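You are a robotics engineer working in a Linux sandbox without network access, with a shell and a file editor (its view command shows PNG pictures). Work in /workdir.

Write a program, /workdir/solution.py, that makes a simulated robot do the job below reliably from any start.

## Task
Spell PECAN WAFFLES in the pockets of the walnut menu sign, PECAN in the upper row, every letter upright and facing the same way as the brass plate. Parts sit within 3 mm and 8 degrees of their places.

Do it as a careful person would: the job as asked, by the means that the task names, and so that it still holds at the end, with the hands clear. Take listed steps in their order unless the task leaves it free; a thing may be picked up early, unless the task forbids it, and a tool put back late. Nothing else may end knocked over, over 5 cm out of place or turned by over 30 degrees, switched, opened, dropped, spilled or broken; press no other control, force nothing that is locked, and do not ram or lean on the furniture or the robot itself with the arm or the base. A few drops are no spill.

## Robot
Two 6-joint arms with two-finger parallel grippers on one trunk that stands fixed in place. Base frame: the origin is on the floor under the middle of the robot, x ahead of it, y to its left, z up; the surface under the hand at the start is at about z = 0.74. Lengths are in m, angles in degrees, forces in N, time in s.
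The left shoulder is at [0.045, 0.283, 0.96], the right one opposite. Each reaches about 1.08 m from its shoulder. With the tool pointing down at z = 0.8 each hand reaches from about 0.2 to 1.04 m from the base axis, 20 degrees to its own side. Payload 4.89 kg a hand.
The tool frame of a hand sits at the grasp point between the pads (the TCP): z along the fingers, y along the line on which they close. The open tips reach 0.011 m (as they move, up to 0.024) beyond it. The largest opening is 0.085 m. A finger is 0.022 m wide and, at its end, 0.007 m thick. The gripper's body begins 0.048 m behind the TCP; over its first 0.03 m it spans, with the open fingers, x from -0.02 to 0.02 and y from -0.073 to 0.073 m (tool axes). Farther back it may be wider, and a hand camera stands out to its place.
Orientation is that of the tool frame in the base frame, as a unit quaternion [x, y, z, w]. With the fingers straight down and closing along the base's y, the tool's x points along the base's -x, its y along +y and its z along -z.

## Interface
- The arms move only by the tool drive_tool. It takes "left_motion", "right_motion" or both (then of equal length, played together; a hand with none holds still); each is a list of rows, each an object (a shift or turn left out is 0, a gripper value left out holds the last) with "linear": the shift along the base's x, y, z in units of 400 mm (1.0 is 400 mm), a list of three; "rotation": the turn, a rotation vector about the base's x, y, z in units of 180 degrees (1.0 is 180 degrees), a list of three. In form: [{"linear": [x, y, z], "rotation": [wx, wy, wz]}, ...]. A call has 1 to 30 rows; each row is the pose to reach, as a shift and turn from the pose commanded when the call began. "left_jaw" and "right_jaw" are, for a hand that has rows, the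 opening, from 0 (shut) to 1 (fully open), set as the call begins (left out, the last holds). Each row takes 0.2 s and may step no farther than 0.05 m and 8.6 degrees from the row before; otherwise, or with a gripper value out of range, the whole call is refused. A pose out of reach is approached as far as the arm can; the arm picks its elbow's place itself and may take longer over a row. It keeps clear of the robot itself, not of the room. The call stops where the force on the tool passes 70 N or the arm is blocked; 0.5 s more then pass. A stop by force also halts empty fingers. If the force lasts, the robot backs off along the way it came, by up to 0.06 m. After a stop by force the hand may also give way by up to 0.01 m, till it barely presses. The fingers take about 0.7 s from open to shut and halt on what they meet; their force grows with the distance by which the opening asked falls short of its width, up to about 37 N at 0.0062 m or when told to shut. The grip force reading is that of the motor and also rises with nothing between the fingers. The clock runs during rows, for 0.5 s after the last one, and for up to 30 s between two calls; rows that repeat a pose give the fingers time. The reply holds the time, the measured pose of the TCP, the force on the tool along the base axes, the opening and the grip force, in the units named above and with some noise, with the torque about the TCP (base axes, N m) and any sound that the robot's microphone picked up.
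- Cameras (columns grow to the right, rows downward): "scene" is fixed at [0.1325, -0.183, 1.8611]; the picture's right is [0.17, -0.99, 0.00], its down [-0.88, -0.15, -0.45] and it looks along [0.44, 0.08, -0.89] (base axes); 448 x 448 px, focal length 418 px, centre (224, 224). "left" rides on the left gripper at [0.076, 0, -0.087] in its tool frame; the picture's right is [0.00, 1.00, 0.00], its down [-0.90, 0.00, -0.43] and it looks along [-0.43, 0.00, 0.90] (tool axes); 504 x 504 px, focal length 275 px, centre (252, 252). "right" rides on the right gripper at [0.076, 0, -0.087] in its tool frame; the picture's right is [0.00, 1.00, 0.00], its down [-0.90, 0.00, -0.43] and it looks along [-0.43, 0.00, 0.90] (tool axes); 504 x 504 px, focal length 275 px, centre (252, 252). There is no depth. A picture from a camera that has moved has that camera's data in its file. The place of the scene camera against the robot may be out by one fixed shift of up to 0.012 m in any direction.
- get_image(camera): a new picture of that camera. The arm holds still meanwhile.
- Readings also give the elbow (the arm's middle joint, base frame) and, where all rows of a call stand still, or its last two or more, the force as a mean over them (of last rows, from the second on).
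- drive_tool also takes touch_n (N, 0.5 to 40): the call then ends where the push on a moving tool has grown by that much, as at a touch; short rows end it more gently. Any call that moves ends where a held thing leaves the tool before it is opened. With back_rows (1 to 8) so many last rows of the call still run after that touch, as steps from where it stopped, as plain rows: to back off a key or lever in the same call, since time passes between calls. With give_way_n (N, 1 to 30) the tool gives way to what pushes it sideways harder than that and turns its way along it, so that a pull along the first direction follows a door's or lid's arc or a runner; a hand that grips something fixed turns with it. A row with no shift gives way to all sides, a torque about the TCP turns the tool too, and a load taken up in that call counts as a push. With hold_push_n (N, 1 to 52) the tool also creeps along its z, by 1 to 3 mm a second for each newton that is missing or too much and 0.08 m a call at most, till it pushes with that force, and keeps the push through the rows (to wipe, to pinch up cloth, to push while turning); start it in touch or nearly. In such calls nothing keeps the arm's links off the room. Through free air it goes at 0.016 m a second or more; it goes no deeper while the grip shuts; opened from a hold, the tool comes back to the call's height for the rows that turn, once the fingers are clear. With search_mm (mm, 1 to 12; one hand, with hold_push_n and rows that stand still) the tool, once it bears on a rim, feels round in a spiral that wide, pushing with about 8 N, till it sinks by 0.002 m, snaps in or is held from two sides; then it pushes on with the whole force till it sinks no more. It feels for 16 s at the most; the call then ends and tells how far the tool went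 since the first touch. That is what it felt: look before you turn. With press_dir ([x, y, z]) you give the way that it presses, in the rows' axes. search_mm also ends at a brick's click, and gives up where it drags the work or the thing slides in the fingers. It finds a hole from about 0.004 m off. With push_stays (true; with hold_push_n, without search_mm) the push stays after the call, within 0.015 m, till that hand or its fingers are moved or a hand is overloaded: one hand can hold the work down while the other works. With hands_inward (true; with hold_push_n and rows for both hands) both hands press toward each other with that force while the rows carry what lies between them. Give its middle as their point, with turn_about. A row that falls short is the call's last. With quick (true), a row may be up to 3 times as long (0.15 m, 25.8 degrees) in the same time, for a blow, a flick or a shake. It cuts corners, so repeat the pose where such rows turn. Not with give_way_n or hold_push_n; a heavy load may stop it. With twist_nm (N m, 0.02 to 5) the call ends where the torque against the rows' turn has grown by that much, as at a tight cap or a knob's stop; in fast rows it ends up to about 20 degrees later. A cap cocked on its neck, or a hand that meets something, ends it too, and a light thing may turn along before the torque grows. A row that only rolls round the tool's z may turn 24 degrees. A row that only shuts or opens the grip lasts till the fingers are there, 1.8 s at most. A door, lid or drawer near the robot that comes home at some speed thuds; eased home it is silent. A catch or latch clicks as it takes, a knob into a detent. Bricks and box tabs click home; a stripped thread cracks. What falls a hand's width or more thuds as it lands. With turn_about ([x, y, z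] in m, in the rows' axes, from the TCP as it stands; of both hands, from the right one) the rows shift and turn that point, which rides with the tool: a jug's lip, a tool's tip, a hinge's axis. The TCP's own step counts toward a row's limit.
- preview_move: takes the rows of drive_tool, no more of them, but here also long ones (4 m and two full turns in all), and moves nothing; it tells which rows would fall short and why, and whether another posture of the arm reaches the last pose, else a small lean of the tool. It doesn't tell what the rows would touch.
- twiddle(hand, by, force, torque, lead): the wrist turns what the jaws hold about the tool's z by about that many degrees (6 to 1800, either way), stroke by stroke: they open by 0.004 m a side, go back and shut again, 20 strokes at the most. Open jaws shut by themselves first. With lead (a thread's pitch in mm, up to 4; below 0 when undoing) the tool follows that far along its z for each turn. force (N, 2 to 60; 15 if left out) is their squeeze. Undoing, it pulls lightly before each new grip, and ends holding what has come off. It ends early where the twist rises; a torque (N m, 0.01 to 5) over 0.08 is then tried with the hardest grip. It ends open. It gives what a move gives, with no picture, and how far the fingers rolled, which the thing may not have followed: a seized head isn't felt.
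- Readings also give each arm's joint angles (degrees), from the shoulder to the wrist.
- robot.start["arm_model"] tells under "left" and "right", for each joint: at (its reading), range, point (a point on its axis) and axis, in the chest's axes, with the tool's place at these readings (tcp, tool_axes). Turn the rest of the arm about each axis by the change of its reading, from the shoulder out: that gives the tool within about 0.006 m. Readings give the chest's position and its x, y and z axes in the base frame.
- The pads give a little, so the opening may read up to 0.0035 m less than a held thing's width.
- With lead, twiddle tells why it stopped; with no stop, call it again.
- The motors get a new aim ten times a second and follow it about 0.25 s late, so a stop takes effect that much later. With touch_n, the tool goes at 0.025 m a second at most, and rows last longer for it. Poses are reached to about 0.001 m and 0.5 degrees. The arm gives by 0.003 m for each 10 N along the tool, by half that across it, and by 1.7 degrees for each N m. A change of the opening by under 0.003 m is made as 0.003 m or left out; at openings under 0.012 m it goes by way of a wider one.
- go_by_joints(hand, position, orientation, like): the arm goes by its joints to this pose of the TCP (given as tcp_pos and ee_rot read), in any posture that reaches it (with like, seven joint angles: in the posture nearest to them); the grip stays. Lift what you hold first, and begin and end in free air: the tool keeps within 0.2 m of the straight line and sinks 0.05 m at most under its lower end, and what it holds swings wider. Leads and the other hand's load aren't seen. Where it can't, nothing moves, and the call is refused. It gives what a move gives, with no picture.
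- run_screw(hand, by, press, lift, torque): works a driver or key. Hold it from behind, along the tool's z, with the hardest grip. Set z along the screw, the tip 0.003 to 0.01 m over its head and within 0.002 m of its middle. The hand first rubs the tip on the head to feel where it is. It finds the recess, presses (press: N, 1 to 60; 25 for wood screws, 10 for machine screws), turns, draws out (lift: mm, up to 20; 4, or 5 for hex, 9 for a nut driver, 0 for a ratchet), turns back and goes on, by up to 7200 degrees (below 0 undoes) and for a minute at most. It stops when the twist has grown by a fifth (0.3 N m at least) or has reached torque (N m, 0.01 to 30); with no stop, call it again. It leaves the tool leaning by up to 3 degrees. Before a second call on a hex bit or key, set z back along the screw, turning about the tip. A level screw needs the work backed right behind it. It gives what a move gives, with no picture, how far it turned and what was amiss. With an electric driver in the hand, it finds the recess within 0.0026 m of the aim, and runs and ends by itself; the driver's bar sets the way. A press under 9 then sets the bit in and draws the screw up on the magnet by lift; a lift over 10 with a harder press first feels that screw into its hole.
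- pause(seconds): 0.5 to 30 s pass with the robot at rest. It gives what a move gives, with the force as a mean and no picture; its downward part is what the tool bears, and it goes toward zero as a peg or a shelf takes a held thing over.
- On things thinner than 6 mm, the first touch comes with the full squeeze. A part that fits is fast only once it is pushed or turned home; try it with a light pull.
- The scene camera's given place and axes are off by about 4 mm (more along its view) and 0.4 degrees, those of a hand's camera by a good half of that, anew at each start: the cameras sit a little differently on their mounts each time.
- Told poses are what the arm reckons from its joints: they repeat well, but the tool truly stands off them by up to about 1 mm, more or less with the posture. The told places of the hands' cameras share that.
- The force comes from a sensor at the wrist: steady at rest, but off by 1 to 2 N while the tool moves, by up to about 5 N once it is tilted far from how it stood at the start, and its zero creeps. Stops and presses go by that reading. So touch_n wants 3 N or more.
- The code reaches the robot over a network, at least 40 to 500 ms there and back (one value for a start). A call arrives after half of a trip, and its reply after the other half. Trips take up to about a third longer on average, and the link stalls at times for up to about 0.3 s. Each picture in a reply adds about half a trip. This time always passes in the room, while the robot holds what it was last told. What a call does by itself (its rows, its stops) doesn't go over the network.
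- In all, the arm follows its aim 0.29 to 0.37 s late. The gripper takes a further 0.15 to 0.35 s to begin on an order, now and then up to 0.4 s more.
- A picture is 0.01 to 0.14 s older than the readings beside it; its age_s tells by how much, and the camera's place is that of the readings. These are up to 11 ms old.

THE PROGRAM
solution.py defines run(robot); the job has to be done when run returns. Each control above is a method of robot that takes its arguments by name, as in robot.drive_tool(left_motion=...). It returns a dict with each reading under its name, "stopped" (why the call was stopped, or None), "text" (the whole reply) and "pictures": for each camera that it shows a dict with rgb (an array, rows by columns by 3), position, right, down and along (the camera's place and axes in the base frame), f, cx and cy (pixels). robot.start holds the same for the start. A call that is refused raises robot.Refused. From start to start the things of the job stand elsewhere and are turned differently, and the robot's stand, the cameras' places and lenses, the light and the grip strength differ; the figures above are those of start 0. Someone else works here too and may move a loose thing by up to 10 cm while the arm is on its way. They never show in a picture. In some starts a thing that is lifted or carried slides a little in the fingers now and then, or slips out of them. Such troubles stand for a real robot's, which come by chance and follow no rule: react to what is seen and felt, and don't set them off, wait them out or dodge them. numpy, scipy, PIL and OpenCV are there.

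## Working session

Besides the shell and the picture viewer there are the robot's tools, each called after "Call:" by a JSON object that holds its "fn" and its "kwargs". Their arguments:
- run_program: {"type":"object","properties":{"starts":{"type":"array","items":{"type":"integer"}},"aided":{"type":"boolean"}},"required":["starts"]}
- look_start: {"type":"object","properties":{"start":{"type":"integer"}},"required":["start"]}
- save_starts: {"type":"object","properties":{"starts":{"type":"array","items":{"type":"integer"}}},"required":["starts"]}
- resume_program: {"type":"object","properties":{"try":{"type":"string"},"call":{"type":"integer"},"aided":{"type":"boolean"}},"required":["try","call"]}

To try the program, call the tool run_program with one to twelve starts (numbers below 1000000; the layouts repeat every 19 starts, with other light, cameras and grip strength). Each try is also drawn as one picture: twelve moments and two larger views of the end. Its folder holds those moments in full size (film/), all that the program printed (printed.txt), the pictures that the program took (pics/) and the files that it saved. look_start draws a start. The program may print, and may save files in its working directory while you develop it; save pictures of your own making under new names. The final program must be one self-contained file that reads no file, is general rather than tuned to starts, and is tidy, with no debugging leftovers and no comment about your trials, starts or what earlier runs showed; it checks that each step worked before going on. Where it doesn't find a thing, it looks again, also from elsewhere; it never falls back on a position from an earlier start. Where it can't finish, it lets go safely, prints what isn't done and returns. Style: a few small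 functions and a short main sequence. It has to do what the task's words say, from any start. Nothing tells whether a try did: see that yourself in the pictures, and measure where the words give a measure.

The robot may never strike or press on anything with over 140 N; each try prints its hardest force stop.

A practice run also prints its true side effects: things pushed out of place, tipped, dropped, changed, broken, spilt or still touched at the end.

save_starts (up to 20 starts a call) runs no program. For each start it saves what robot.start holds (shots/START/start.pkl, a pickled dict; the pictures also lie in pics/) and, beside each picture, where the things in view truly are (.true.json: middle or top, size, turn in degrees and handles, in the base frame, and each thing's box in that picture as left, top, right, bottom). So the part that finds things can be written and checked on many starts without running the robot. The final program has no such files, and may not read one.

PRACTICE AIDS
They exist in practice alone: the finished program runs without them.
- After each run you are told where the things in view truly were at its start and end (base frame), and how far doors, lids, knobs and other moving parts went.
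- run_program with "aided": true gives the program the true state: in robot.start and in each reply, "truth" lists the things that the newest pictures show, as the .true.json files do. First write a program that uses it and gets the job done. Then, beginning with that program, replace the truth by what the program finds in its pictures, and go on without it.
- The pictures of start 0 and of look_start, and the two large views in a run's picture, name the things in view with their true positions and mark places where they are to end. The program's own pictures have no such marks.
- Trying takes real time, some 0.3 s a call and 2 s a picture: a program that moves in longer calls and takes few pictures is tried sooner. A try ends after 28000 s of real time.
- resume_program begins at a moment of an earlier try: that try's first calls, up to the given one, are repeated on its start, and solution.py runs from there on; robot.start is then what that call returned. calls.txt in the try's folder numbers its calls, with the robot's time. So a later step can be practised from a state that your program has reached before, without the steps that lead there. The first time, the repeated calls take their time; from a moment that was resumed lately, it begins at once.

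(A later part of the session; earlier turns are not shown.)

View /workdir/tmp/v.png

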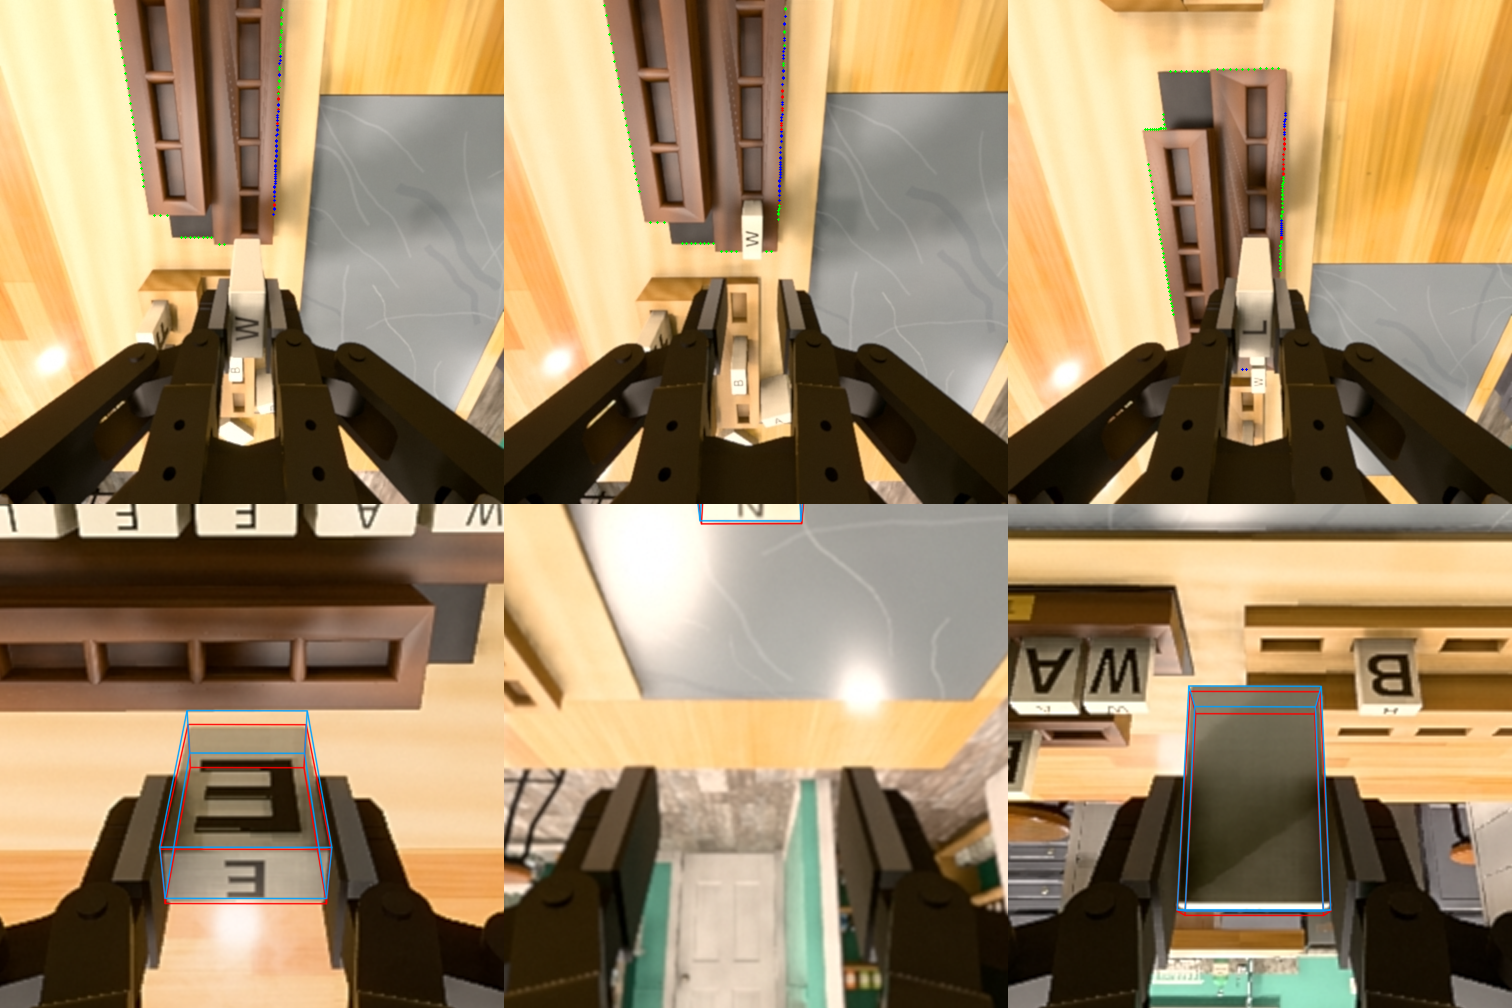

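```bash
cd /workdir && sed -n 1,330p src.py
```

```text
"""Spell PECAN WAFFLES in the pockets of the menu sign.

Poses are 4 x 4 matrices in the base frame; a box is a pose with its half sides.
The sign and the tiles have x towards their back, y to the reader's left and z up.
"""
from collections import namedtuple
from itertools import product

import cv2
import numpy as np
from numpy.linalg import inv, norm
from scipy.spatial import cKDTree
from scipy.spatial.transform import Rotation

X_AXIS, Y_AXIS, UP = np.eye(3)


class Stuck(Exception):
    """The job cannot go on."""


# ---------------------------------------------------------------- geometry

def pose(p=(0, 0, 0), R=np.eye(3)):
    T = np.eye(4)
    T[:3, :3], T[:3, 3] = R, p
    return T


def turn(axis, degrees):
    return Rotation.from_rotvec(np.multiply(axis, degrees), degrees=True).as_matrix()


def nudge(T, x):
    return T @ pose(x[:3], Rotation.from_rotvec(x[3:]).as_matrix())


def raised(T, height):
    return pose(T[:3, 3] + height * UP, T[:3, :3])


def apply(T, X):
    return np.asarray(X) @ T[:3, :3].T + T[:3, 3]


def heading(v):
    return np.degrees(np.arctan2(v[1], v[0]))


def apart(A, B):
    """Distance and angle between two poses."""
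    return norm(A[:3, 3] - B[:3, 3]), np.degrees(Rotation.from_matrix(A[:3, :3].T @ B[:3, :3]).magnitude())


def box(x, y, z):
    """A box from its limits in millimetres."""
    limits = np.array([x, y, z]) / 1000
    return pose(limits.mean(1)), abs(limits[:, 1] - limits[:, 0]) / 2


def placed(T, boxes):
    return [(T @ P, half) for P, half in boxes]


def edges(half, spacing):
    """Points along the edges of a box, with the normals of the two faces that meet at each."""
    rows = []
    for k, sa, sb in product(range(3), (-1, 1), (-1, 1)):
        along, a, b = np.roll(np.eye(3), -k, 0)
        for t in np.linspace(-0.8, 0.8, max(int(1.6 * half[k] / spacing), 2)):
            rows.append(((t * along + sa * a + sb * b) * half, sa * a, sb * b))
    return np.array(rows).transpose(1, 0, 2)


def hidden(eye, X, boxes, beyond=1.0):
    """Which of the points lie behind one of the boxes."""
    T, half = (np.array(part) for part in zip(*boxes))
    start = (eye - T[:, None, :3, 3]) @ T[:, :3, :3]
    ray = (X - eye) @ T[:, :3, :3] + 1e-12
    near, far = (-half[:, None] - start) / ray, (half[:, None] - start) / ray
    enter, leave = np.minimum(near, far).max(-1), np.maximum(near, far).min(-1)
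    return ((enter < leave) & (enter < beyond) & (leave > 0)).any(0)


def gap(boxes, others):
    """The least clearance between two sets of boxes; negative where they overlap."""
    (A, a), (B, b) = ((np.array(part) for part in zip(*group)) for group in (boxes, others))
    shift = A[:, None, :3, 3] - B[:, :3, 3]
    i, j = np.nonzero(norm(shift, axis=2) < norm(a, axis=1)[:, None] + norm(b, axis=1) + 0.02)
    P, Q = A[i, :3, :3].transpose(0, 2, 1), B[j, :3, :3].transpose(0, 2, 1)
    crossed = np.cross(P[:, :, None], Q[:, None]).reshape(-1, 9, 3) + 1e-9
    axes = np.concatenate([P, Q, crossed / norm(crossed, axis=2, keepdims=True)], 1).transpose(0, 2, 1)
    room = abs(shift[i, j, None] @ axes) - a[i, None] @ abs(P @ axes) - b[j, None] @ abs(Q @ axes)
    return room.max((1, 2)).min(initial=0.02)


# ---------------------------------------------------------------- the equipment

TABLE_Z = 0.74
TILE = np.array([0.00725, 0.017, 0.027])
SIGN = [box((-52.4, 51.6), (-154, 154), (8, 12)), box((-50.6, 5.6), (-152.2, 152.2), (12, 34)),
        box((5.6, 49.6), (-112.2, 112.2), (12, 68))]
HOLDERS = [box(x, (y - 113, y + 113), (8, top)) for y in (-305, 305) for x, top in (((-33, 23), 24), ((23, 79), 52))]
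BASES = [box((-1000, 1000), (-1000, 1000), (-50, 0)), box((-87, 173), (-430, 430), (0, 8))]
SIGN_DEPTH, HOLDER_DEPTH, PITCH = 0.014, 0.010, 0.0408
POCKETS = [(letter, pose((x, ((len(word) - 1) / 2 - i) * PITCH, rim - SIGN_DEPTH + TILE[2])))
           for word, x, rim in (('WAFFLES', -0.028, 0.034), ('PECAN', 0.028, 0.068)) for i, letter in enumerate(word)]
LOOK_HEIGHT, CARRY_HEIGHT, SCAN_HEIGHT = 0.15, 0.185, 0.21

ALPHABET = 'ABCDEFGHIJKLMNOPQRSTUVWXYZ'
FLIPS = [pose(R=np.diag(d)) for d in ((1, 1, 1), (1, -1, -1), (-1, 1, -1), (-1, -1, 1))]
RESTS = [np.eye(3), turn(X_AXIS, 90), turn(Y_AXIS, 90)]
TILE_EDGES = edges(TILE, 0.002)
Label = namedtuple('Label', 'T half step needs glyphs')
Grip = namedtuple('Grip', 'T width cost')


def label(T, half, step, needs, height, widest, stroke):
    """A printed face of a tile, which reading needs so many pixels a metre for, with the alphabet as it looks there."""
    shape = np.round(2 * np.array(half[::-1]) / step).astype(int) - 4
    grid = (np.indices(shape).reshape(2, -1).T - (shape - 1) / 2) * step
    glyphs = []
    for letter in ALPHABET:
        drawn = cv2.putText(np.zeros((320, 320), np.uint8), letter, (30, 270), cv2.FONT_HERSHEY_SIMPLEX, 10, 255, 1)
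        line = np.argwhere(drawn)
        line = (line - (line.min(0) + line.max(0)) / 2) * height / np.ptp(line[:, 0])
        line[:, 1] *= min(1.19, widest / (np.ptp(line[:, 1]) + 1e-6))
        ink = np.clip((stroke / 2 - cKDTree(line).query(grid)[0]) / step + 0.5, 0, 1)
        ink = cv2.GaussianBlur(np.float32(ink.reshape(shape)), (0, 0), 1.25)
        glyphs.append((ink - ink.mean()) / norm(ink - ink.mean()))
    return Label(T, half, step, needs, glyphs)


LABELS = [label(pose((-TILE[0], 0, 0.008), [[0, 0, 1], [-1, 0, 0], [0, -1, 0]]),
                (0.016, 0.018), 0.0008, 500, 0.024, 0.0235, 0.0053),
          label(pose((0, 0, TILE[2]), [[0, -1, 0], [-1, 0, 0], [0, 0, -1]]),
                (0.0088, 0.0068), 0.0004, 1100, 0.0084, 0.0115, 0.0013)]


def tip_reach(opening):
    """How far the fingertips reach beyond the TCP."""
    return np.sqrt(0.057 ** 2 - (opening / 2 - 0.005) ** 2) - 0.033


def gripper(opening, play=0.0):
    """The hand as boxes in its tool frame, with the fingers anywhere from opening to opening + play."""
    inner, y, z = 500 * opening, 500 * (opening + play), 1000 * tip_reach(opening)
    finger = [((-11, 11), (inner, y + 8), (z - 6, z)), ((-11, 11), (inner, y + 14), (z - 36, z - 6)),
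              ((-15, 15), (inner, y + 24), (z - 50, z - 36)), ((-20, 20), (0.6 * inner, y + 33), (z - 75, z - 50))]
    return ([box(a, side * np.array(b), c) for a, b, c in finger for side in (-1, 1)]
            + [box((-20, 20), (-73, 73), (-110, -48)), box((-42, 42), (-45, 45), (-300, -62))])


CAMERA = box((40, 100), (-25, 25), (-125, -72))


def grips():
    """The ways to hold a tile, as tool poses in its frame: straight from a side, or slanting to tip it over."""
    for k, angle, side, depth in product(range(3), (0, 40, 90, 140, 180, 220, 270, 320), (1, -1), (0.024, 0.012)):
        if angle % 90 and (k == 2 or depth < 0.02):
            continue
        y = side * np.eye(3)[k]
        z = turn(y, angle) @ (-UP if k < 2 else X_AXIS)
        inset = np.maximum(TILE - depth, 0.003 - TILE + 0.011 * np.sqrt(np.clip(1 - z * z, 0, 1)))
        tip = -np.sign(z.round(3)) * inset
        cost = 0.3 * (depth < 0.02) + 0.2 * (k == 2)
        yield Grip(pose(tip - z * tip_reach(2 * TILE[k]), np.c_[np.cross(y, z), y, z]), 2 * TILE[k], cost)


GRIPS = list(grips())


# ---------------------------------------------------------------- seeing

TINT = np.float32([0.2, 0.3, 0.5])
ON_THE_LEVEL = (0.005, 0.005, 1e-6, 1e-6, 1e-6, 0.1)


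def camera_pose(picture):
    axes = np.array([picture[k] for k in ('right', 'down', 'along')]).T
    return pose(picture['position'], Rotation.from_matrix(axes).as_matrix())


class View:
    """A picture from a hand's camera, with the camera's corrected pose and the hand that hides part of it."""

    def __init__(self, picture, fix, hand):
        self.rgb = cv2.GaussianBlur(np.float32(picture['rgb']), (0, 0), 0.6)
        self.f, self.centre = picture['f'], np.array([picture['cx'], picture['cy']]) - 0.5
        self.told = camera_pose(picture)
        self.T, self.hand = nudge(self.told, fix), hand
        self.eye = self.T[:3, 3]
        coarse = np.indices((self.rgb.shape[1] // 4, self.rgb.shape[0] // 4)).T * 4 + 1.5
        covered = hidden(self.eye, self.eye + self.rays(coarse.reshape(-1, 2)), hand).reshape(coarse.shape[:2])
        self.free = cv2.erode(np.uint8(~covered), np.ones((3, 3)), borderValue=0)

    def rays(self, uv):
        return np.c_[(uv - self.centre) / self.f, np.ones(len(uv))] @ self.T[:3, :3].T

    def pixels(self, X, T=None):
        T = self.T if T is None else T
        q = (X - T[:3, 3]) @ T[:3, :3]
        return q[..., :2] / np.maximum(q[..., 2:], 1e-3) * self.f + self.centre

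    def sample(self, uv):
        return cv2.remap(self.rgb, np.float32(uv), None, cv2.INTER_LINEAR, borderMode=cv2.BORDER_REPLICATE)

    def shows(self, X, blockers=()):
        inside = (abs(self.pixels(X) - self.centre) < self.centre - 5).all(1)
        return inside & ~hidden(self.eye, X, self.hand + list(blockers))

    def flatten(self, T, half, step):
        """The picture laid on the xy plane of T, and where it is not hidden by the hand."""
        grid = np.dstack(np.meshgrid(*(np.arange(step / 2 - h, h, step) for h in half), [0.0]))
        uv = np.float32(self.pixels(apply(T, grid)))
        return self.sample(uv), cv2.remap(self.free, (uv - 1.5) / 4, None, cv2.INTER_NEAREST) > 0


def find_edges(view, T, X, along, outward, reach, shade):
    """For points on a model's edges: the nearby edge in the picture, its outward normal and its contrast.

    shade is 1 where the outside must be lighter, -1 where it must be darker and 0 where any change counts.
    """
    uv, ahead, outside = (view.pixels(apply(T, X + 0.002 * d)) for d in (0, along, outward))
    normal = (ahead - uv)[:, ::-1] * (1, -1)
    normal *= (np.sign((normal * (outside - uv)).sum(1)) / norm(normal, axis=1))[:, None]
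    s = np.arange(-reach - 0.75, reach + 0.76, 0.25)
    line = view.sample(uv[:, None] + normal[:, None] * s[:, None])
    change, s, shade = line[:, 6:] - line[:, :-6], s[3:-3], np.reshape(shade, (-1, 1))
    slope = np.where(shade == 0, np.sqrt(np.square(change) @ TINT), shade * (change @ TINT))
    peak = (slope * (1 - 0.3 * (s / reach) ** 2)).argmax(1)
    contrast = slope[np.arange(len(slope)), peak]
    weight = np.clip(slope - 0.6 * contrast[:, None], 1e-9, None) * (abs(s - s[peak, None]) <= 1.5)
    return uv + normal * (weight @ s / weight.sum(1))[:, None], normal, contrast * (abs(s[peak]) < reach - 0.1)


def robust_step(misfit, weight, offset, sigma, scale):
    """The change that best cancels the misfit in pixels, while offset + change stays within about sigma."""
    x, stiff = np.zeros(len(sigma)), 1 / np.square(sigma)
    r = misfit(x)
    J = np.array([(misfit(1e-5 * e) - r) / 1e-5 for e in np.eye(len(x))]).T
    for _ in range(4):
        w = weight / (1 + ((r + J @ x) / scale) ** 2) ** 2
        x = -np.linalg.solve(J.T @ (w[:, None] * J) + np.diag(stiff), J.T @ (w * r) + stiff * offset)
    return x


def sign_outline(view, T, contents):
    """Points on the outline of the sign as the view shows it, with the directions along it and outward."""
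    eye, parts = apply(inv(T), view.eye), []
    for P, half in SIGN:
        X, a, b = edges(half, 0.004)
        X = apply(P, X)
        rim = (a * (eye - X)).sum(1) * (b * (eye - X)).sum(1) < 0
        rim &= ~hidden(eye, X + 0.0005 * (a + b), SIGN + contents, np.inf) & view.shows(apply(T, X))
        parts.append(np.array([X, np.cross(a, b), a + b])[:, rim])
    return np.concatenate(parts, 1)


def fit_sign(views, T, contents, near=False, calibrating=False):
    """The share of the sign's outline that fits the views, the sign's pose and the error of the camera's mount."""
    def moved(x):
        return nudge(T, np.r_[x[:3], 0, 0, x[3]])

    def misfit(x):
        return np.concatenate([((v.pixels(apply(moved(x), rim[0]), nudge(v.T, x[4:])) - uv) * normal).sum(1)
                               for (v, rim), (uv, normal, _) in zip(rims, found)])

    fix, rims = np.zeros(6), [(v, rim) for v in views if (rim := sign_outline(v, T, contents)).size > 250]
    if not rims:
        return 0, T, fix
    sigma = np.r_[(0.002, 0.002, 1e-6, 0.02) if near else (1, 1, 1e-6, 1), [1e-7] * 6]
    for reach in (6, 3, 2) if near else (14, 10, 7, 5, 3, 2, 2):
        if calibrating:
            sigma[2], sigma[4:] = 0.0005 if reach < 3 else 1e-5, (0.004, 0.004, 0.008, 0.008, 0.008, 0.008)
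            for v, _ in rims:
                v.T = nudge(v.told, fix)
        found = [find_edges(v, T, *rim, reach, 1) for v, rim in rims]
        strong = np.concatenate([contrast > 12 for _, _, contrast in found])
        x = robust_step(misfit, strong, calibrating * np.r_[0, 0, T[2, 3] - TABLE_Z, 0, fix], sigma, reach / 3)
        share = np.mean(strong & (abs(misfit(x)) < 1))
        T, fix = moved(x), fix + x[4:]
    return share, T, fix


def sign_guesses(view):
    """Poses of the sign that would explain a dark patch of its size in the view."""
    green = cv2.medianBlur(np.uint8(view.rgb[..., 1]), 7)
    for level in range(40, 200, 15):
        for contour in cv2.findContours(np.uint8(green < level), cv2.RETR_LIST, cv2.CHAIN_APPROX_NONE)[0]:
            rays = view.rays(contour[:, 0])
            if len(contour) < 200 or rays[:, 2].max() > -0.3:
                continue
            outline = np.float32(1000 * (view.eye + rays * (TABLE_Z + 0.035 - view.eye[2]) / rays[:, 2:])[:, :2])
            (x, y), (a, b), angle = cv2.minAreaRect(outline)
            if 280 < max(a, b) < 330 and 80 < min(a, b) < 150 and cv2.contourArea(outline) > 0.7 * a * b:
                for back in (0, 180):
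                    yield pose((x / 1000, y / 1000, TABLE_Z), turn(UP, angle + 90 * (a > b) + back))


def level_slopes(views, centre, z, n, step):
    """The mean slope of paleness, when the views are laid on the level plane at height z."""
    slope, count = np.zeros((n, n, 2), np.float32), np.zeros((n, n, 1), np.float32)
    for view in views:
        image, seen = view.flatten(pose((*centre[:2], z)), (n * step / 2,) * 2, step)
        pale = np.log(image[..., 2] + 60)
        g = np.dstack([cv2.Sobel(pale, -1, 1, 0), cv2.Sobel(pale, -1, 0, 1)]) / 4
        slope += g * seen[..., None] / (np.hypot(g[..., :1], g[..., 1:]) + 0.12)
        count += seen[..., None]
    return slope / (np.maximum(count, 1) + 0.5)


def tile_guesses(views, centre, radius, step=0.0015):
    """Poses at which a tile's upper face stands out as a pale rectangle in all views, the clearest first."""
    n = 2 * int(radius / step)
    best, which, poses = np.zeros((n, n), np.float32), np.zeros((n, n), int), []
    shapes = [turn(UP, quarter) @ rest for rest in RESTS for quarter in (0, 90)]
    for height in np.arange(0.015, 0.112, 0.004):
        slope = level_slopes(views, centre, centre[2] + height, n, step)
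        for yaw in np.arange(0, 90, 7.5):
            M = cv2.getRotationMatrix2D(((n - 1) / 2,) * 2, yaw, 1)
            gx, gy = cv2.split(cv2.transform(cv2.warpAffine(slope, M, (n, n)), M[:, :2]))
            for R in shapes:
                half = abs(R) @ TILE
                if 2 * half[2] > height + 0.004:
                    continue
                i, j = np.round(half[:2] / step).astype(int)
                sx, sy = cv2.blur(gx, (1, 2 * j - 1)), cv2.blur(gy, (2 * i - 1, 1))
                sides = np.array([np.roll(sx, i, 1), -np.roll(sx, -i, 1), np.roll(sy, j, 0), -np.roll(sy, -j, 0)])
                score = cv2.warpAffine(0.6 * sides.min(0) + 0.1 * sides.sum(0), M, (n, n), flags=cv2.WARP_INVERSE_MAP)
```

```bash
cd /workdir && sed -n 330,720p src.py
```

```text
                score = cv2.warpAffine(0.6 * sides.min(0) + 0.1 * sides.sum(0), M, (n, n), flags=cv2.WARP_INVERSE_MAP)
                better = score > best
                best[better], which[better] = score[better], len(poses)
                poses.append(pose((*centre[:2], centre[2] + height - half[2]), turn(UP, yaw) @ R))
    peaks = np.argwhere((best >= cv2.dilate(best, np.ones((9, 9)))) & (best > 0.2))
    for j, i in sorted(peaks, key=lambda peak: -best[tuple(peak)])[:50]:
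        yield pose(np.r_[i - (n - 1) / 2, j - (n - 1) / 2, 0] * step) @ poses[which[j, i]]


def tile_outline(view, T, blockers):
    """Points on a tile's edges that the view shows, the directions along them and outward, and which rim its upper face."""
    X, a, b = TILE_EDGES
    ray, up = apply(inv(T), view.eye) - X, T[2, :3]
    ray /= norm(ray, axis=1, keepdims=True)
    facing_a, facing_b = (a * ray).sum(1), (b * ray).sum(1)
    swap = np.where(np.minimum(facing_a, facing_b) > 0, b @ up > a @ up, facing_b > facing_a)[:, None]
    face, outward = np.where(swap, b, a), np.where(swap, a, b)
    keep = (np.maximum(facing_a, facing_b) > 0.15) & view.shows(apply(T, X * 0.97), blockers)
    return X[keep], np.cross(a, b)[keep], outward[keep], (face @ up > 0.7)[keep]


def fit_tile(views, T, blockers, sigma, reaches=(4, 3, 2, 1.5), shade=-1.0):
    """The pose that fits the views within about sigma of T, and the shares of its upper and of all edges that agree."""
    def moved(x):
        return pose(T[:3, 3] + x[:3], Rotation.from_rotvec(x[3:]).as_matrix() @ T[:3, :3])

    def misfit(x):
        P = moved(x)
        return np.concatenate([((v.pixels(apply(P, rim[0])) - uv) * normal).sum(1)
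                               for (v, rim), (uv, normal, _) in zip(rims, found)])

    offset = np.zeros(6)
    for reach in reaches:
        rims = [(v, rim) for v in views if len((rim := tile_outline(v, T, blockers))[0]) > 10]
        if not rims:
            return T, 0, 0
        found = [find_edges(v, T, *rim[:3], reach, shade * rim[3]) for v, rim in rims]
        upper = np.concatenate([rim[3] for _, rim in rims])
        strong = np.concatenate([contrast > 6 for _, _, contrast in found])
        x = robust_step(misfit, strong * np.where(upper, 1, 0.5), offset, np.array(sigma), reach / 2)
        agree = strong & (abs(misfit(x)) < 0.9)
        T, offset = moved(x), offset + x
    return T, agree[upper].sum() / (upper.sum() + 3), agree.sum() / (len(agree) + 3)


def fit_held(view, tool, held):
    """A held tile's pose in the tool frame, from the edges that run from finger to finger, and the share that agree."""
    def moved(x):
        return pose((x[0], 0, x[1]), turn(Y_AXIS, np.degrees(x[2]))) @ held

    def misfit(x):
        return ((view.pixels(apply(tool @ moved(x), X)) - uv) * normal).sum(1)

    offset = np.zeros(3)
    for reach in (8, 5, 3, 2):
        X, along, outward, _ = tile_outline(view, tool @ held, [])
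        X, along, outward = (part[abs(along @ held[1, :3]) > 0.9] for part in (X, along, outward))
        if len(X) < 5:
            return held, 0
        uv, normal, contrast = find_edges(view, tool @ held, X, along, outward, reach, 0)
        x = robust_step(misfit, (contrast > 6) * 50 / len(X), offset, np.array([0.001, 0.0003, 0.02]), reach / 2)
        share = np.mean((contrast > 6) & (abs(misfit(x)) < 1))
        held, offset = moved(x), offset + x
    return held, share


def match_glyphs(image, glyphs):
    ink = 1 - image / (cv2.morphologyEx(image, cv2.MORPH_CLOSE, np.ones((13, 13))) + 1)
    spread = np.sqrt((ink[2:-2, 2:-2].var() + 0.035 ** 2) * ink[2:-2, 2:-2].size)
    return np.array([cv2.matchTemplate(ink, glyph, cv2.TM_CCORR).max() for glyph in glyphs]) / spread


class Tile:
    """A tile's pose as a plain box, and what was read on the front and top that each of its four flips would have."""

    def __init__(self, T):
        self.T = T
        self.matches, self.weights, self.seen = np.zeros((4, 2, 26)), np.full((4, 2), 1e-9), np.zeros((4, 2))
        self.looks, self.failed, self.refused = [], [], []

    def clarity(self, eye, f, blockers):
        """How well a camera at eye could read each of those faces; 1 is good enough."""
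        faces = np.array([[self.T @ flip @ label.T for label in LABELS] for flip in FLIPS])
        ray = faces[..., :3, 3] - eye
        pixels = f * np.maximum((ray * faces[..., :3, 2]).sum(2), 0) / (ray * ray).sum(2)
        probes = np.array([[(*np.multiply(p, label.half), -0.001, 1) for p in product((-0.5, 0, 0.5), repeat=2)]
                           for label in LABELS])
        covered = hidden(eye, (probes @ faces.transpose(0, 1, 3, 2))[..., :3].reshape(-1, 3), blockers)
        return (pixels / [label.needs for label in LABELS]) ** 2 * (1 - covered.reshape(4, 2, -1).mean(2)) ** 3

    def read(self, views, blockers):
        for view in views:
            clarity = self.clarity(view.eye, view.f, blockers)
            for i, j in np.argwhere(clarity > 0.05):
                image, seen = view.flatten(self.T @ FLIPS[i] @ LABELS[j].T, LABELS[j].half, LABELS[j].step)
                quality = min(clarity[i, j], 2) * seen.mean() ** 8
                self.matches[i, j] += quality ** 2 * match_glyphs(image[..., 1], LABELS[j].glyphs)
                self.weights[i, j] += quality ** 2
                self.seen[i, j] = max(self.seen[i, j], min(quality, 1))

    @property
    def evidence(self):
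        """By flip and letter: a matching glyph counts for it, a blank face against it."""
        return (self.seen[..., None] * (self.matches / self.weights[..., None] - 0.35)).sum(1)

    @property
    def pose(self):
        return self.T @ FLIPS[self.evidence.max(1).argmax()]

    @property
    def letter(self):
        """The letter, or None while it or the way the tile lies is in doubt."""
        letters, flips = np.sort(self.evidence.max(0)), np.sort(self.evidence.max(1))
        sure = letters[-1] > 0.3 and letters[-1] - letters[-2] > 0.05 and flips[-1] - flips[-2] > 0.2
        return ALPHABET[self.evidence.max(0).argmax()] if sure else None

    def doubt(self, letter):
        """How much better another letter matches than this one."""
        return self.evidence.max() - self.evidence[:, ALPHABET.index(letter)].max()


# ---------------------------------------------------------------- moving

DOWN = np.diag([-1.0, 1.0, -1.0])
OPEN = 0.085


def hand_down(p, yaw=0.0, lean=0.0):
    """A tool pose whose camera looks along yaw, with the fingers leaning that way."""
    return pose(p, turn(UP, yaw) @ turn(-Y_AXIS, lean) @ DOWN)


class Arm:
    def __init__(self, robot, side):
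        self.robot, self.side, self.outward = robot, side, 1 if side == 'left' else -1
        self.base = np.add(robot.start['arm_model'][side]['point'][0], robot.start['chest position'])
        self.note(robot.start)
        self.mount = inv(self.T) @ camera_pose(robot.start['pictures'][side])
        self.f = robot.start['pictures'][side]['f']
        self.fix, self.load = np.zeros(6), None
        self.home = hand_down((0.36, 0.7 * self.outward, TABLE_Z + 0.31))

    def note(self, reply):
        self.T = pose(reply[self.side + '_tcp_pos'], Rotation.from_quat(reply[self.side + '_ee_rot']).as_matrix())
        self.width, self.stopped = reply[self.side + '_width'], reply['stopped']
        self.reply = reply  #dev

    def posture(self, T):
        """For a tool pose: the heading of the arm, the roll of its wrist, its stretch and its wrist's housing."""
        wrist = T[:3, 3] - 0.242 * T[:3, 2] - self.base
        plane = heading(wrist) + self.outward * np.degrees(np.arcsin(min(0.127 / norm(wrist[:2]), 1)))
        across = turn(UP, plane)[:, 1]
        link = np.cross(T[:3, 2], across)
        link /= norm(link)
        roll = heading((-link @ T[:3, 0], -link @ T[:3, 1]))
        housing = pose(self.base + wrist - 0.1 * link + 0.06 * self.outward * across,
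                       np.c_[link, across, np.cross(link, across)])
        return plane, roll, norm(wrist - 0.1 * link - across * (across @ wrist)), (housing, np.array([0.055, 0.12, 0.055]))

    def reaches(self, T):
        """Whether the arm reaches this pose, and the height at which it travels there."""
        postures = [self.posture(P) for P in (T, raised(T, max(TABLE_Z + CARRY_HEIGHT - T[2, 3], 0)))]
        apart_from_other = (self.outward * apply(T, [(0, 0, 0), (0, 0, -0.3)])[:, 1] > -0.47).all()
        return apart_from_other and all(abs(roll) < 163 and 0.25 < stretch < 0.803 for _, roll, stretch, _ in postures)

    def boxes(self, T, opening, play=0.0):
        return placed(T, gripper(opening, play) + [CAMERA]) + [self.posture(T)[3]]

    def coordinates(self, T):
        """Place, lean and yaw of a tool pose, the yaw being counted the way that the wrist can roll."""
        lean = Rotation.align_vectors([T[:3, 2]], [-UP])[0]
        middle = sum(self.posture(T)[:2])
        yaw = middle + (heading(-lean.inv().apply(T[:3, 0])) - middle + 180) % 360 - 180
        return np.r_[T[:3, 3], lean.as_rotvec(degrees=True), yaw]

    def move(self, T, speed=0.22, **options):
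        """Go to T in a straight line, easing in and out; False if something stopped the hand."""
        start = self.coordinates(self.T)
        way = self.coordinates(T) - start
        n = int(np.ceil(1.5 * max(norm(way[:3]) / (0.2 * speed), (norm(way[3:6]) + abs(way[6])) / 8, 0.1)))
        t = np.r_[0:n + 1, n] / n
        path = [pose(q[:3], turn(q[3:6], 1) @ turn(UP, q[6]) @ DOWN) for q in start + np.outer(t * t * (3 - 2 * t), way)]
        for i in range(0, len(path) - 1, 21):
            rows = [{'linear': list((P[:3, 3] - path[i][:3, 3]) / 0.4),
                     'rotation': list(Rotation.from_matrix(P[:3, :3] @ path[i][:3, :3].T).as_rotvec() / np.pi)}
                    for P in path[i + 1:i + 22]]
            self.note(self.robot.drive_tool(**{self.side + '_motion': rows}, **options))
            if self.stopped:
                if 'as much as was asked' not in self.stopped or speed > 0.02: print('     stop:', self.stopped[25:100], np.round((self.T - T)[:3, 3] * 1e3, 1), self.reply[self.side + '_wrist_force'])  #dev
                return False
        return True

    def rise(self, height):
        return self.T[2, 3] > TABLE_Z + height - 0.003 or self.move(raised(self.T, TABLE_Z + height - self.T[2, 3]))

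    def travel(self, T, height=LOOK_HEIGHT):
        """Go up to the height over the table, and across until over T; False if the hand did not get there."""
        over = raised(T, max(TABLE_Z + height - T[2, 3], 0))
        for _ in range(2):
            if not (self.rise(height) and self.move(over)):
                return False
            distance, angle = apart(self.T, over)
            if distance < 0.003 and angle < 1.5:
                return True
            print('     short', distance, angle)  #dev
        return False

    def jaw(self, opening):
        self.note(self.robot.drive_tool(**{self.side + '_motion': [{}], self.side + '_jaw': min(opening / OPEN, 1.0)}))

    def holds(self, width):
        return abs(self.width + 0.001 - width) < 0.004

    def feel_in(self):
        """Feel round for the opening that the held tile bears beside, and push it in."""
        self.note(self.robot.drive_tool(**{self.side + '_motion': [{}] * 3}, hold_push_n=9, search_mm=4))

    def look(self):
        picture = self.robot.get_image(camera=self.side)['pictures'][self.side]
        self.T = camera_pose(picture) @ inv(self.mount)
        LOG.append((self.side, dict(picture, rgb=cv2.imencode('.webp', np.asarray(picture['rgb']), [cv2.IMWRITE_WEBP_QUALITY, 101])[1]), self.fix, self.T, self.width, __import__('sys')._getframe(1).f_code.co_name))  #dev
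        load = [] if self.load is None else [(self.load, TILE + 0.003)]
        return View(picture, self.fix, placed(self.T, gripper(self.width) + load))


# ---------------------------------------------------------------- knowing where things are

class Bench:
    """The arms, the board with the holders, the sign that stands loose on it, and the tiles found so far."""

    def __init__(self, robot):
        self.arms = [Arm(robot, 'right'), Arm(robot, 'left')]
        self.board, self.sign, self.tiles, self.searches = None, None, [], 0

    def take(self, arm):
        """Get the other arm out of this one's way."""
        for other in self.arms:
            if other is not arm and apart(other.T, other.home)[0] > 0.02 and not other.travel(other.home):
                raise Stuck(f'the {other.side} arm cannot get out of the way')
        return arm

    def nearest_arm(self, point):
        return min(self.arms, key=lambda arm: norm(point - arm.base))

    def fixtures(self):
        return placed(self.board, BASES + HOLDERS) + placed(self.sign, SIGN)

    def obstacles(self, but=None):
        return self.fixtures() + [(t.T, TILE) for t in self.tiles if t is not but]

    def tiles_in_sign(self):
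        return [t for t in self.tiles if self.ground(t.T[None, :3, 3])[1] == SIGN_DEPTH]

    def contents(self):
        return [(inv(self.sign) @ t.T, TILE + 0.002) for t in self.tiles_in_sign()]

    def views_from(self, arm, stations):
        """A view from each station, or from as near to it as the arm reaches."""
        views = []
        if self.take(arm).load is None and arm.width < OPEN - 0.005 and arm.rise(LOOK_HEIGHT):
            arm.jaw(OPEN)
        for T in stations:
            towards = np.r_[(arm.base - T[:3, 3])[:2], 0]
            nearer = [P for k in range(12) if arm.reaches(P := pose(0.02 * k * towards) @ T)]
            if nearer and arm.travel(nearer[0]):
                views.append(arm.look())
        return views

    def put_sign(self, T):
        for tile in self.tiles_in_sign():
            tile.T = T @ inv(self.sign) @ tile.T
        self.sign = T

    def find_sign(self, arm):
        """Seek the sign from high above."""
        for x, y in ((0.68, -0.05), (0.6, 0.05), (0.75, -0.2), (0.75, 0.2), (0.5, -0.25), (0.5, 0.25), (0.85, 0)):
            views = self.views_from(arm, [hand_down((x, y, TABLE_Z + 0.31))])
            fits = [fit_sign(views, T, self.contents(), calibrating=not arm.fix.any())
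                    for T in [guess for view in views for guess in sign_guesses(view)]]
            share, T, _ = max(fits, key=lambda fit: fit[0], default=(0, None, None))
            print('find', round(share, 2), '#%d' % (len(LOG) - 1))  #dev
            if share > 0.8:
                return self.put_sign(T)
        raise Stuck('the sign was not found')

    def track_sign(self, arm, views):
        share, T, _ = fit_sign(views, self.sign, self.contents(), near=True)
        print('     sign %.2f' % share, np.round((T - self.sign)[:2, 3] * 1e3, 1), round(apart(T, self.sign)[1], 2), 'total', np.round((T - self.board)[:2, 3] * 1e3, 1), '#%d' % (len(LOG) - 1))  #dev
        SIGNS[len(LOG) - 1] = (self.sign, T, self.contents(), share, arm.load)  #dev
        if share > 0.5:
            self.put_sign(T)
        else:
            self.find_sign(arm)

    def calibrate(self, arm):
        """Measure the sign from all round, which also tells how the hand's camera sits on its mount."""
        aside = -0.03 * arm.outward
        stations = [((0, 0, 0.19), -90, 0), ((0, aside, 0.2), -90, 25), ((0.03, 0, 0.16), 0, 0),
                    ((-0.04, 0, 0.15), 0, 30), ((0, aside, 0.2), 90, 25), ((0, 0, 0.19), 90, 0)]
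        views = self.views_from(arm, [self.sign @ hand_down(*station) for station in stations])
        share, T, fix = fit_sign(views, self.sign, [], calibrating=True)
        print('cal', arm.side, round(share, 2), T[:3, 3].round(4), heading(T[:3, 0]).round(2), (fix[:3] * 1e3).round(1))  #dev
        if share < 0.8 or len(views) < 4:
            return False
        self.sign, arm.fix = T, fix
        return True

    def get_bearings(self):
        """Calibrate both cameras on the sign. Where the sign first stands tells where the board lies."""
        for _ in range(4):
            self.find_sign(self.arms[0])
            self.board = self.sign if self.board is None else self.board
            if all(self.calibrate(arm) for arm in self.arms):
                self.board = self.sign if apart(self.board, self.sign)[0] < 0.012 else self.board
                return
        raise Stuck('the sign could not be measured')

    def ground(self, X):
        """The height of the fixture under each point, and the depth of the pockets in it."""
        top, depth = np.zeros(len(X)), np.zeros(len(X))
        for (P, half), pocket in zip(self.fixtures(), [0] * 2 + [HOLDER_DEPTH] * 4 + [SIGN_DEPTH] * 3):
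            over = (abs(apply(inv(P), X)) < half)[:, :2].all(1)
            top[over], depth[over] = P[2, 3] + half[2], pocket
        return top, depth

    def settled(self, T):
        """T levelled and set down on what is under it, or None if the tile does not rest level there."""
        k = abs(T[2, :3]).argmax()
        (top,), (depth,) = self.ground(T[None, :3, 3])
        z = min(np.array([top, top - depth]) + TILE[k], key=lambda z: abs(z - T[2, 3]))
        if abs(T[2, k]) < np.cos(np.radians(4.5)) or abs(z + 0.001 - T[2, 3]) > 0.0045:
            return None
        return pose((*T[:2, 3], z), Rotation.align_vectors([UP], [T[:3, k] * np.sign(T[2, k])])[0].as_matrix() @ T[:3, :3])

    def possible(self, T):
        """Whether a tile at T would stand in a pocket, or else touch a fixture without sinking into it."""
        (top,), (depth,) = self.ground(T[None, :3, 3])
        row = (self.sign if depth == SIGN_DEPTH else self.board)[:3, 1]
        in_pocket = depth > 0 and abs(T[:3, 1] @ row) > 0.98 and abs(T[2, 3] - TILE[2] + depth - top) < 0.004
        return (in_pocket and abs(T[2, 2]) > 0.98) or -0.003 < gap([(T, TILE)], self.fixtures()) < 0.004

    def measure(self, views, T, blockers):
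        """The tile that several views show at about T, or None if there is none."""
        T, upper, overall = fit_tile(views, T, blockers, [0.01] * 3 + [0.05, 0.05, 0.3])
        level = self.settled(T)
        if level is not None:
            T, upper, overall = fit_tile(views, level, blockers, ON_THE_LEVEL, reaches=(2.5, 1.5))
        MEAS.append((T, upper, overall))  #dev
        if min(upper, overall) < 0.3 or not self.possible(T):
            return None
        tile = Tile(T)
        tile.read(views, blockers)
        return tile if overall + 0.3 * max(tile.evidence.max(), 0) > 0.57 else None

    def vacant(self, T, overlap):
        return not self.tiles or gap([(T, TILE)], [(t.T, TILE) for t in self.tiles]) > -overlap

    def stands_out(self, views, T):
        """Whether two views show the upper face of a tile at T where no known tile could pass for it."""
        face, known = T[None, :3, 3] + UP * (abs(T[2, :3]) @ TILE), [(t.T, TILE + 0.003) for t in self.tiles]
        return sum(view.shows(face, self.fixtures())[0] and not (known and hidden(view.eye, face, known, np.inf)[0])
                   for view in views) >= 2

    def scan(self, views, centre, radius, doubtful=None):
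        """Bring the list of tiles up to date from views of the bench around the centre."""
        for tile in list(self.tiles):
            blockers = self.obstacles(tile)
            clear = [view for view in views if view.shows(apply(tile.T, TILE_EDGES[0]), blockers).mean() > 0.5]
            if len(clear) >= 3 or tile is doubtful:
                found = self.measure(views, tile.T, blockers)
                if found:
                    tile.T = found.T
                    tile.read(views, blockers)
                else:
                    print('     gone', describe(self, tile), np.round(MEAS[-1][1:], 2))  #dev
                    self.tiles.remove(tile)
        for guess in tile_guesses(views, (*centre[:2], self.board[2, 3]), radius):
            found = self.vacant(guess, 0.008) and self.measure(views, guess, self.obstacles())
            if found and self.vacant(found.T, 0.003) and self.stands_out(views, found.T):
                self.tiles.append(found)
        print('scan #%d' % (len(LOG) - 1), ' '.join(describe(self, t) for t in self.tiles if norm((t.T[:3, 3] - centre)[:2]) < radius * 1.3))  #dev

    def survey(self):
        """Find the tiles in and around both holders."""
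        for side in (1, -1):
            centre = apply(self.board, (-0.03, 0.3 * side, 0))
            places = [(-0.08, 0.08), (0.07, 0.2), (-0.08, 0.27), (0.07, 0.35), (-0.08, 0.45), (0.07, 0.5)]
            stations = [self.board @ hand_down((x, y * side, SCAN_HEIGHT)) for x, y in places]
            self.scan(self.views_from(self.nearest_arm(centre), stations), centre, 0.3)

    def search(self, point, doubtful=None):
```

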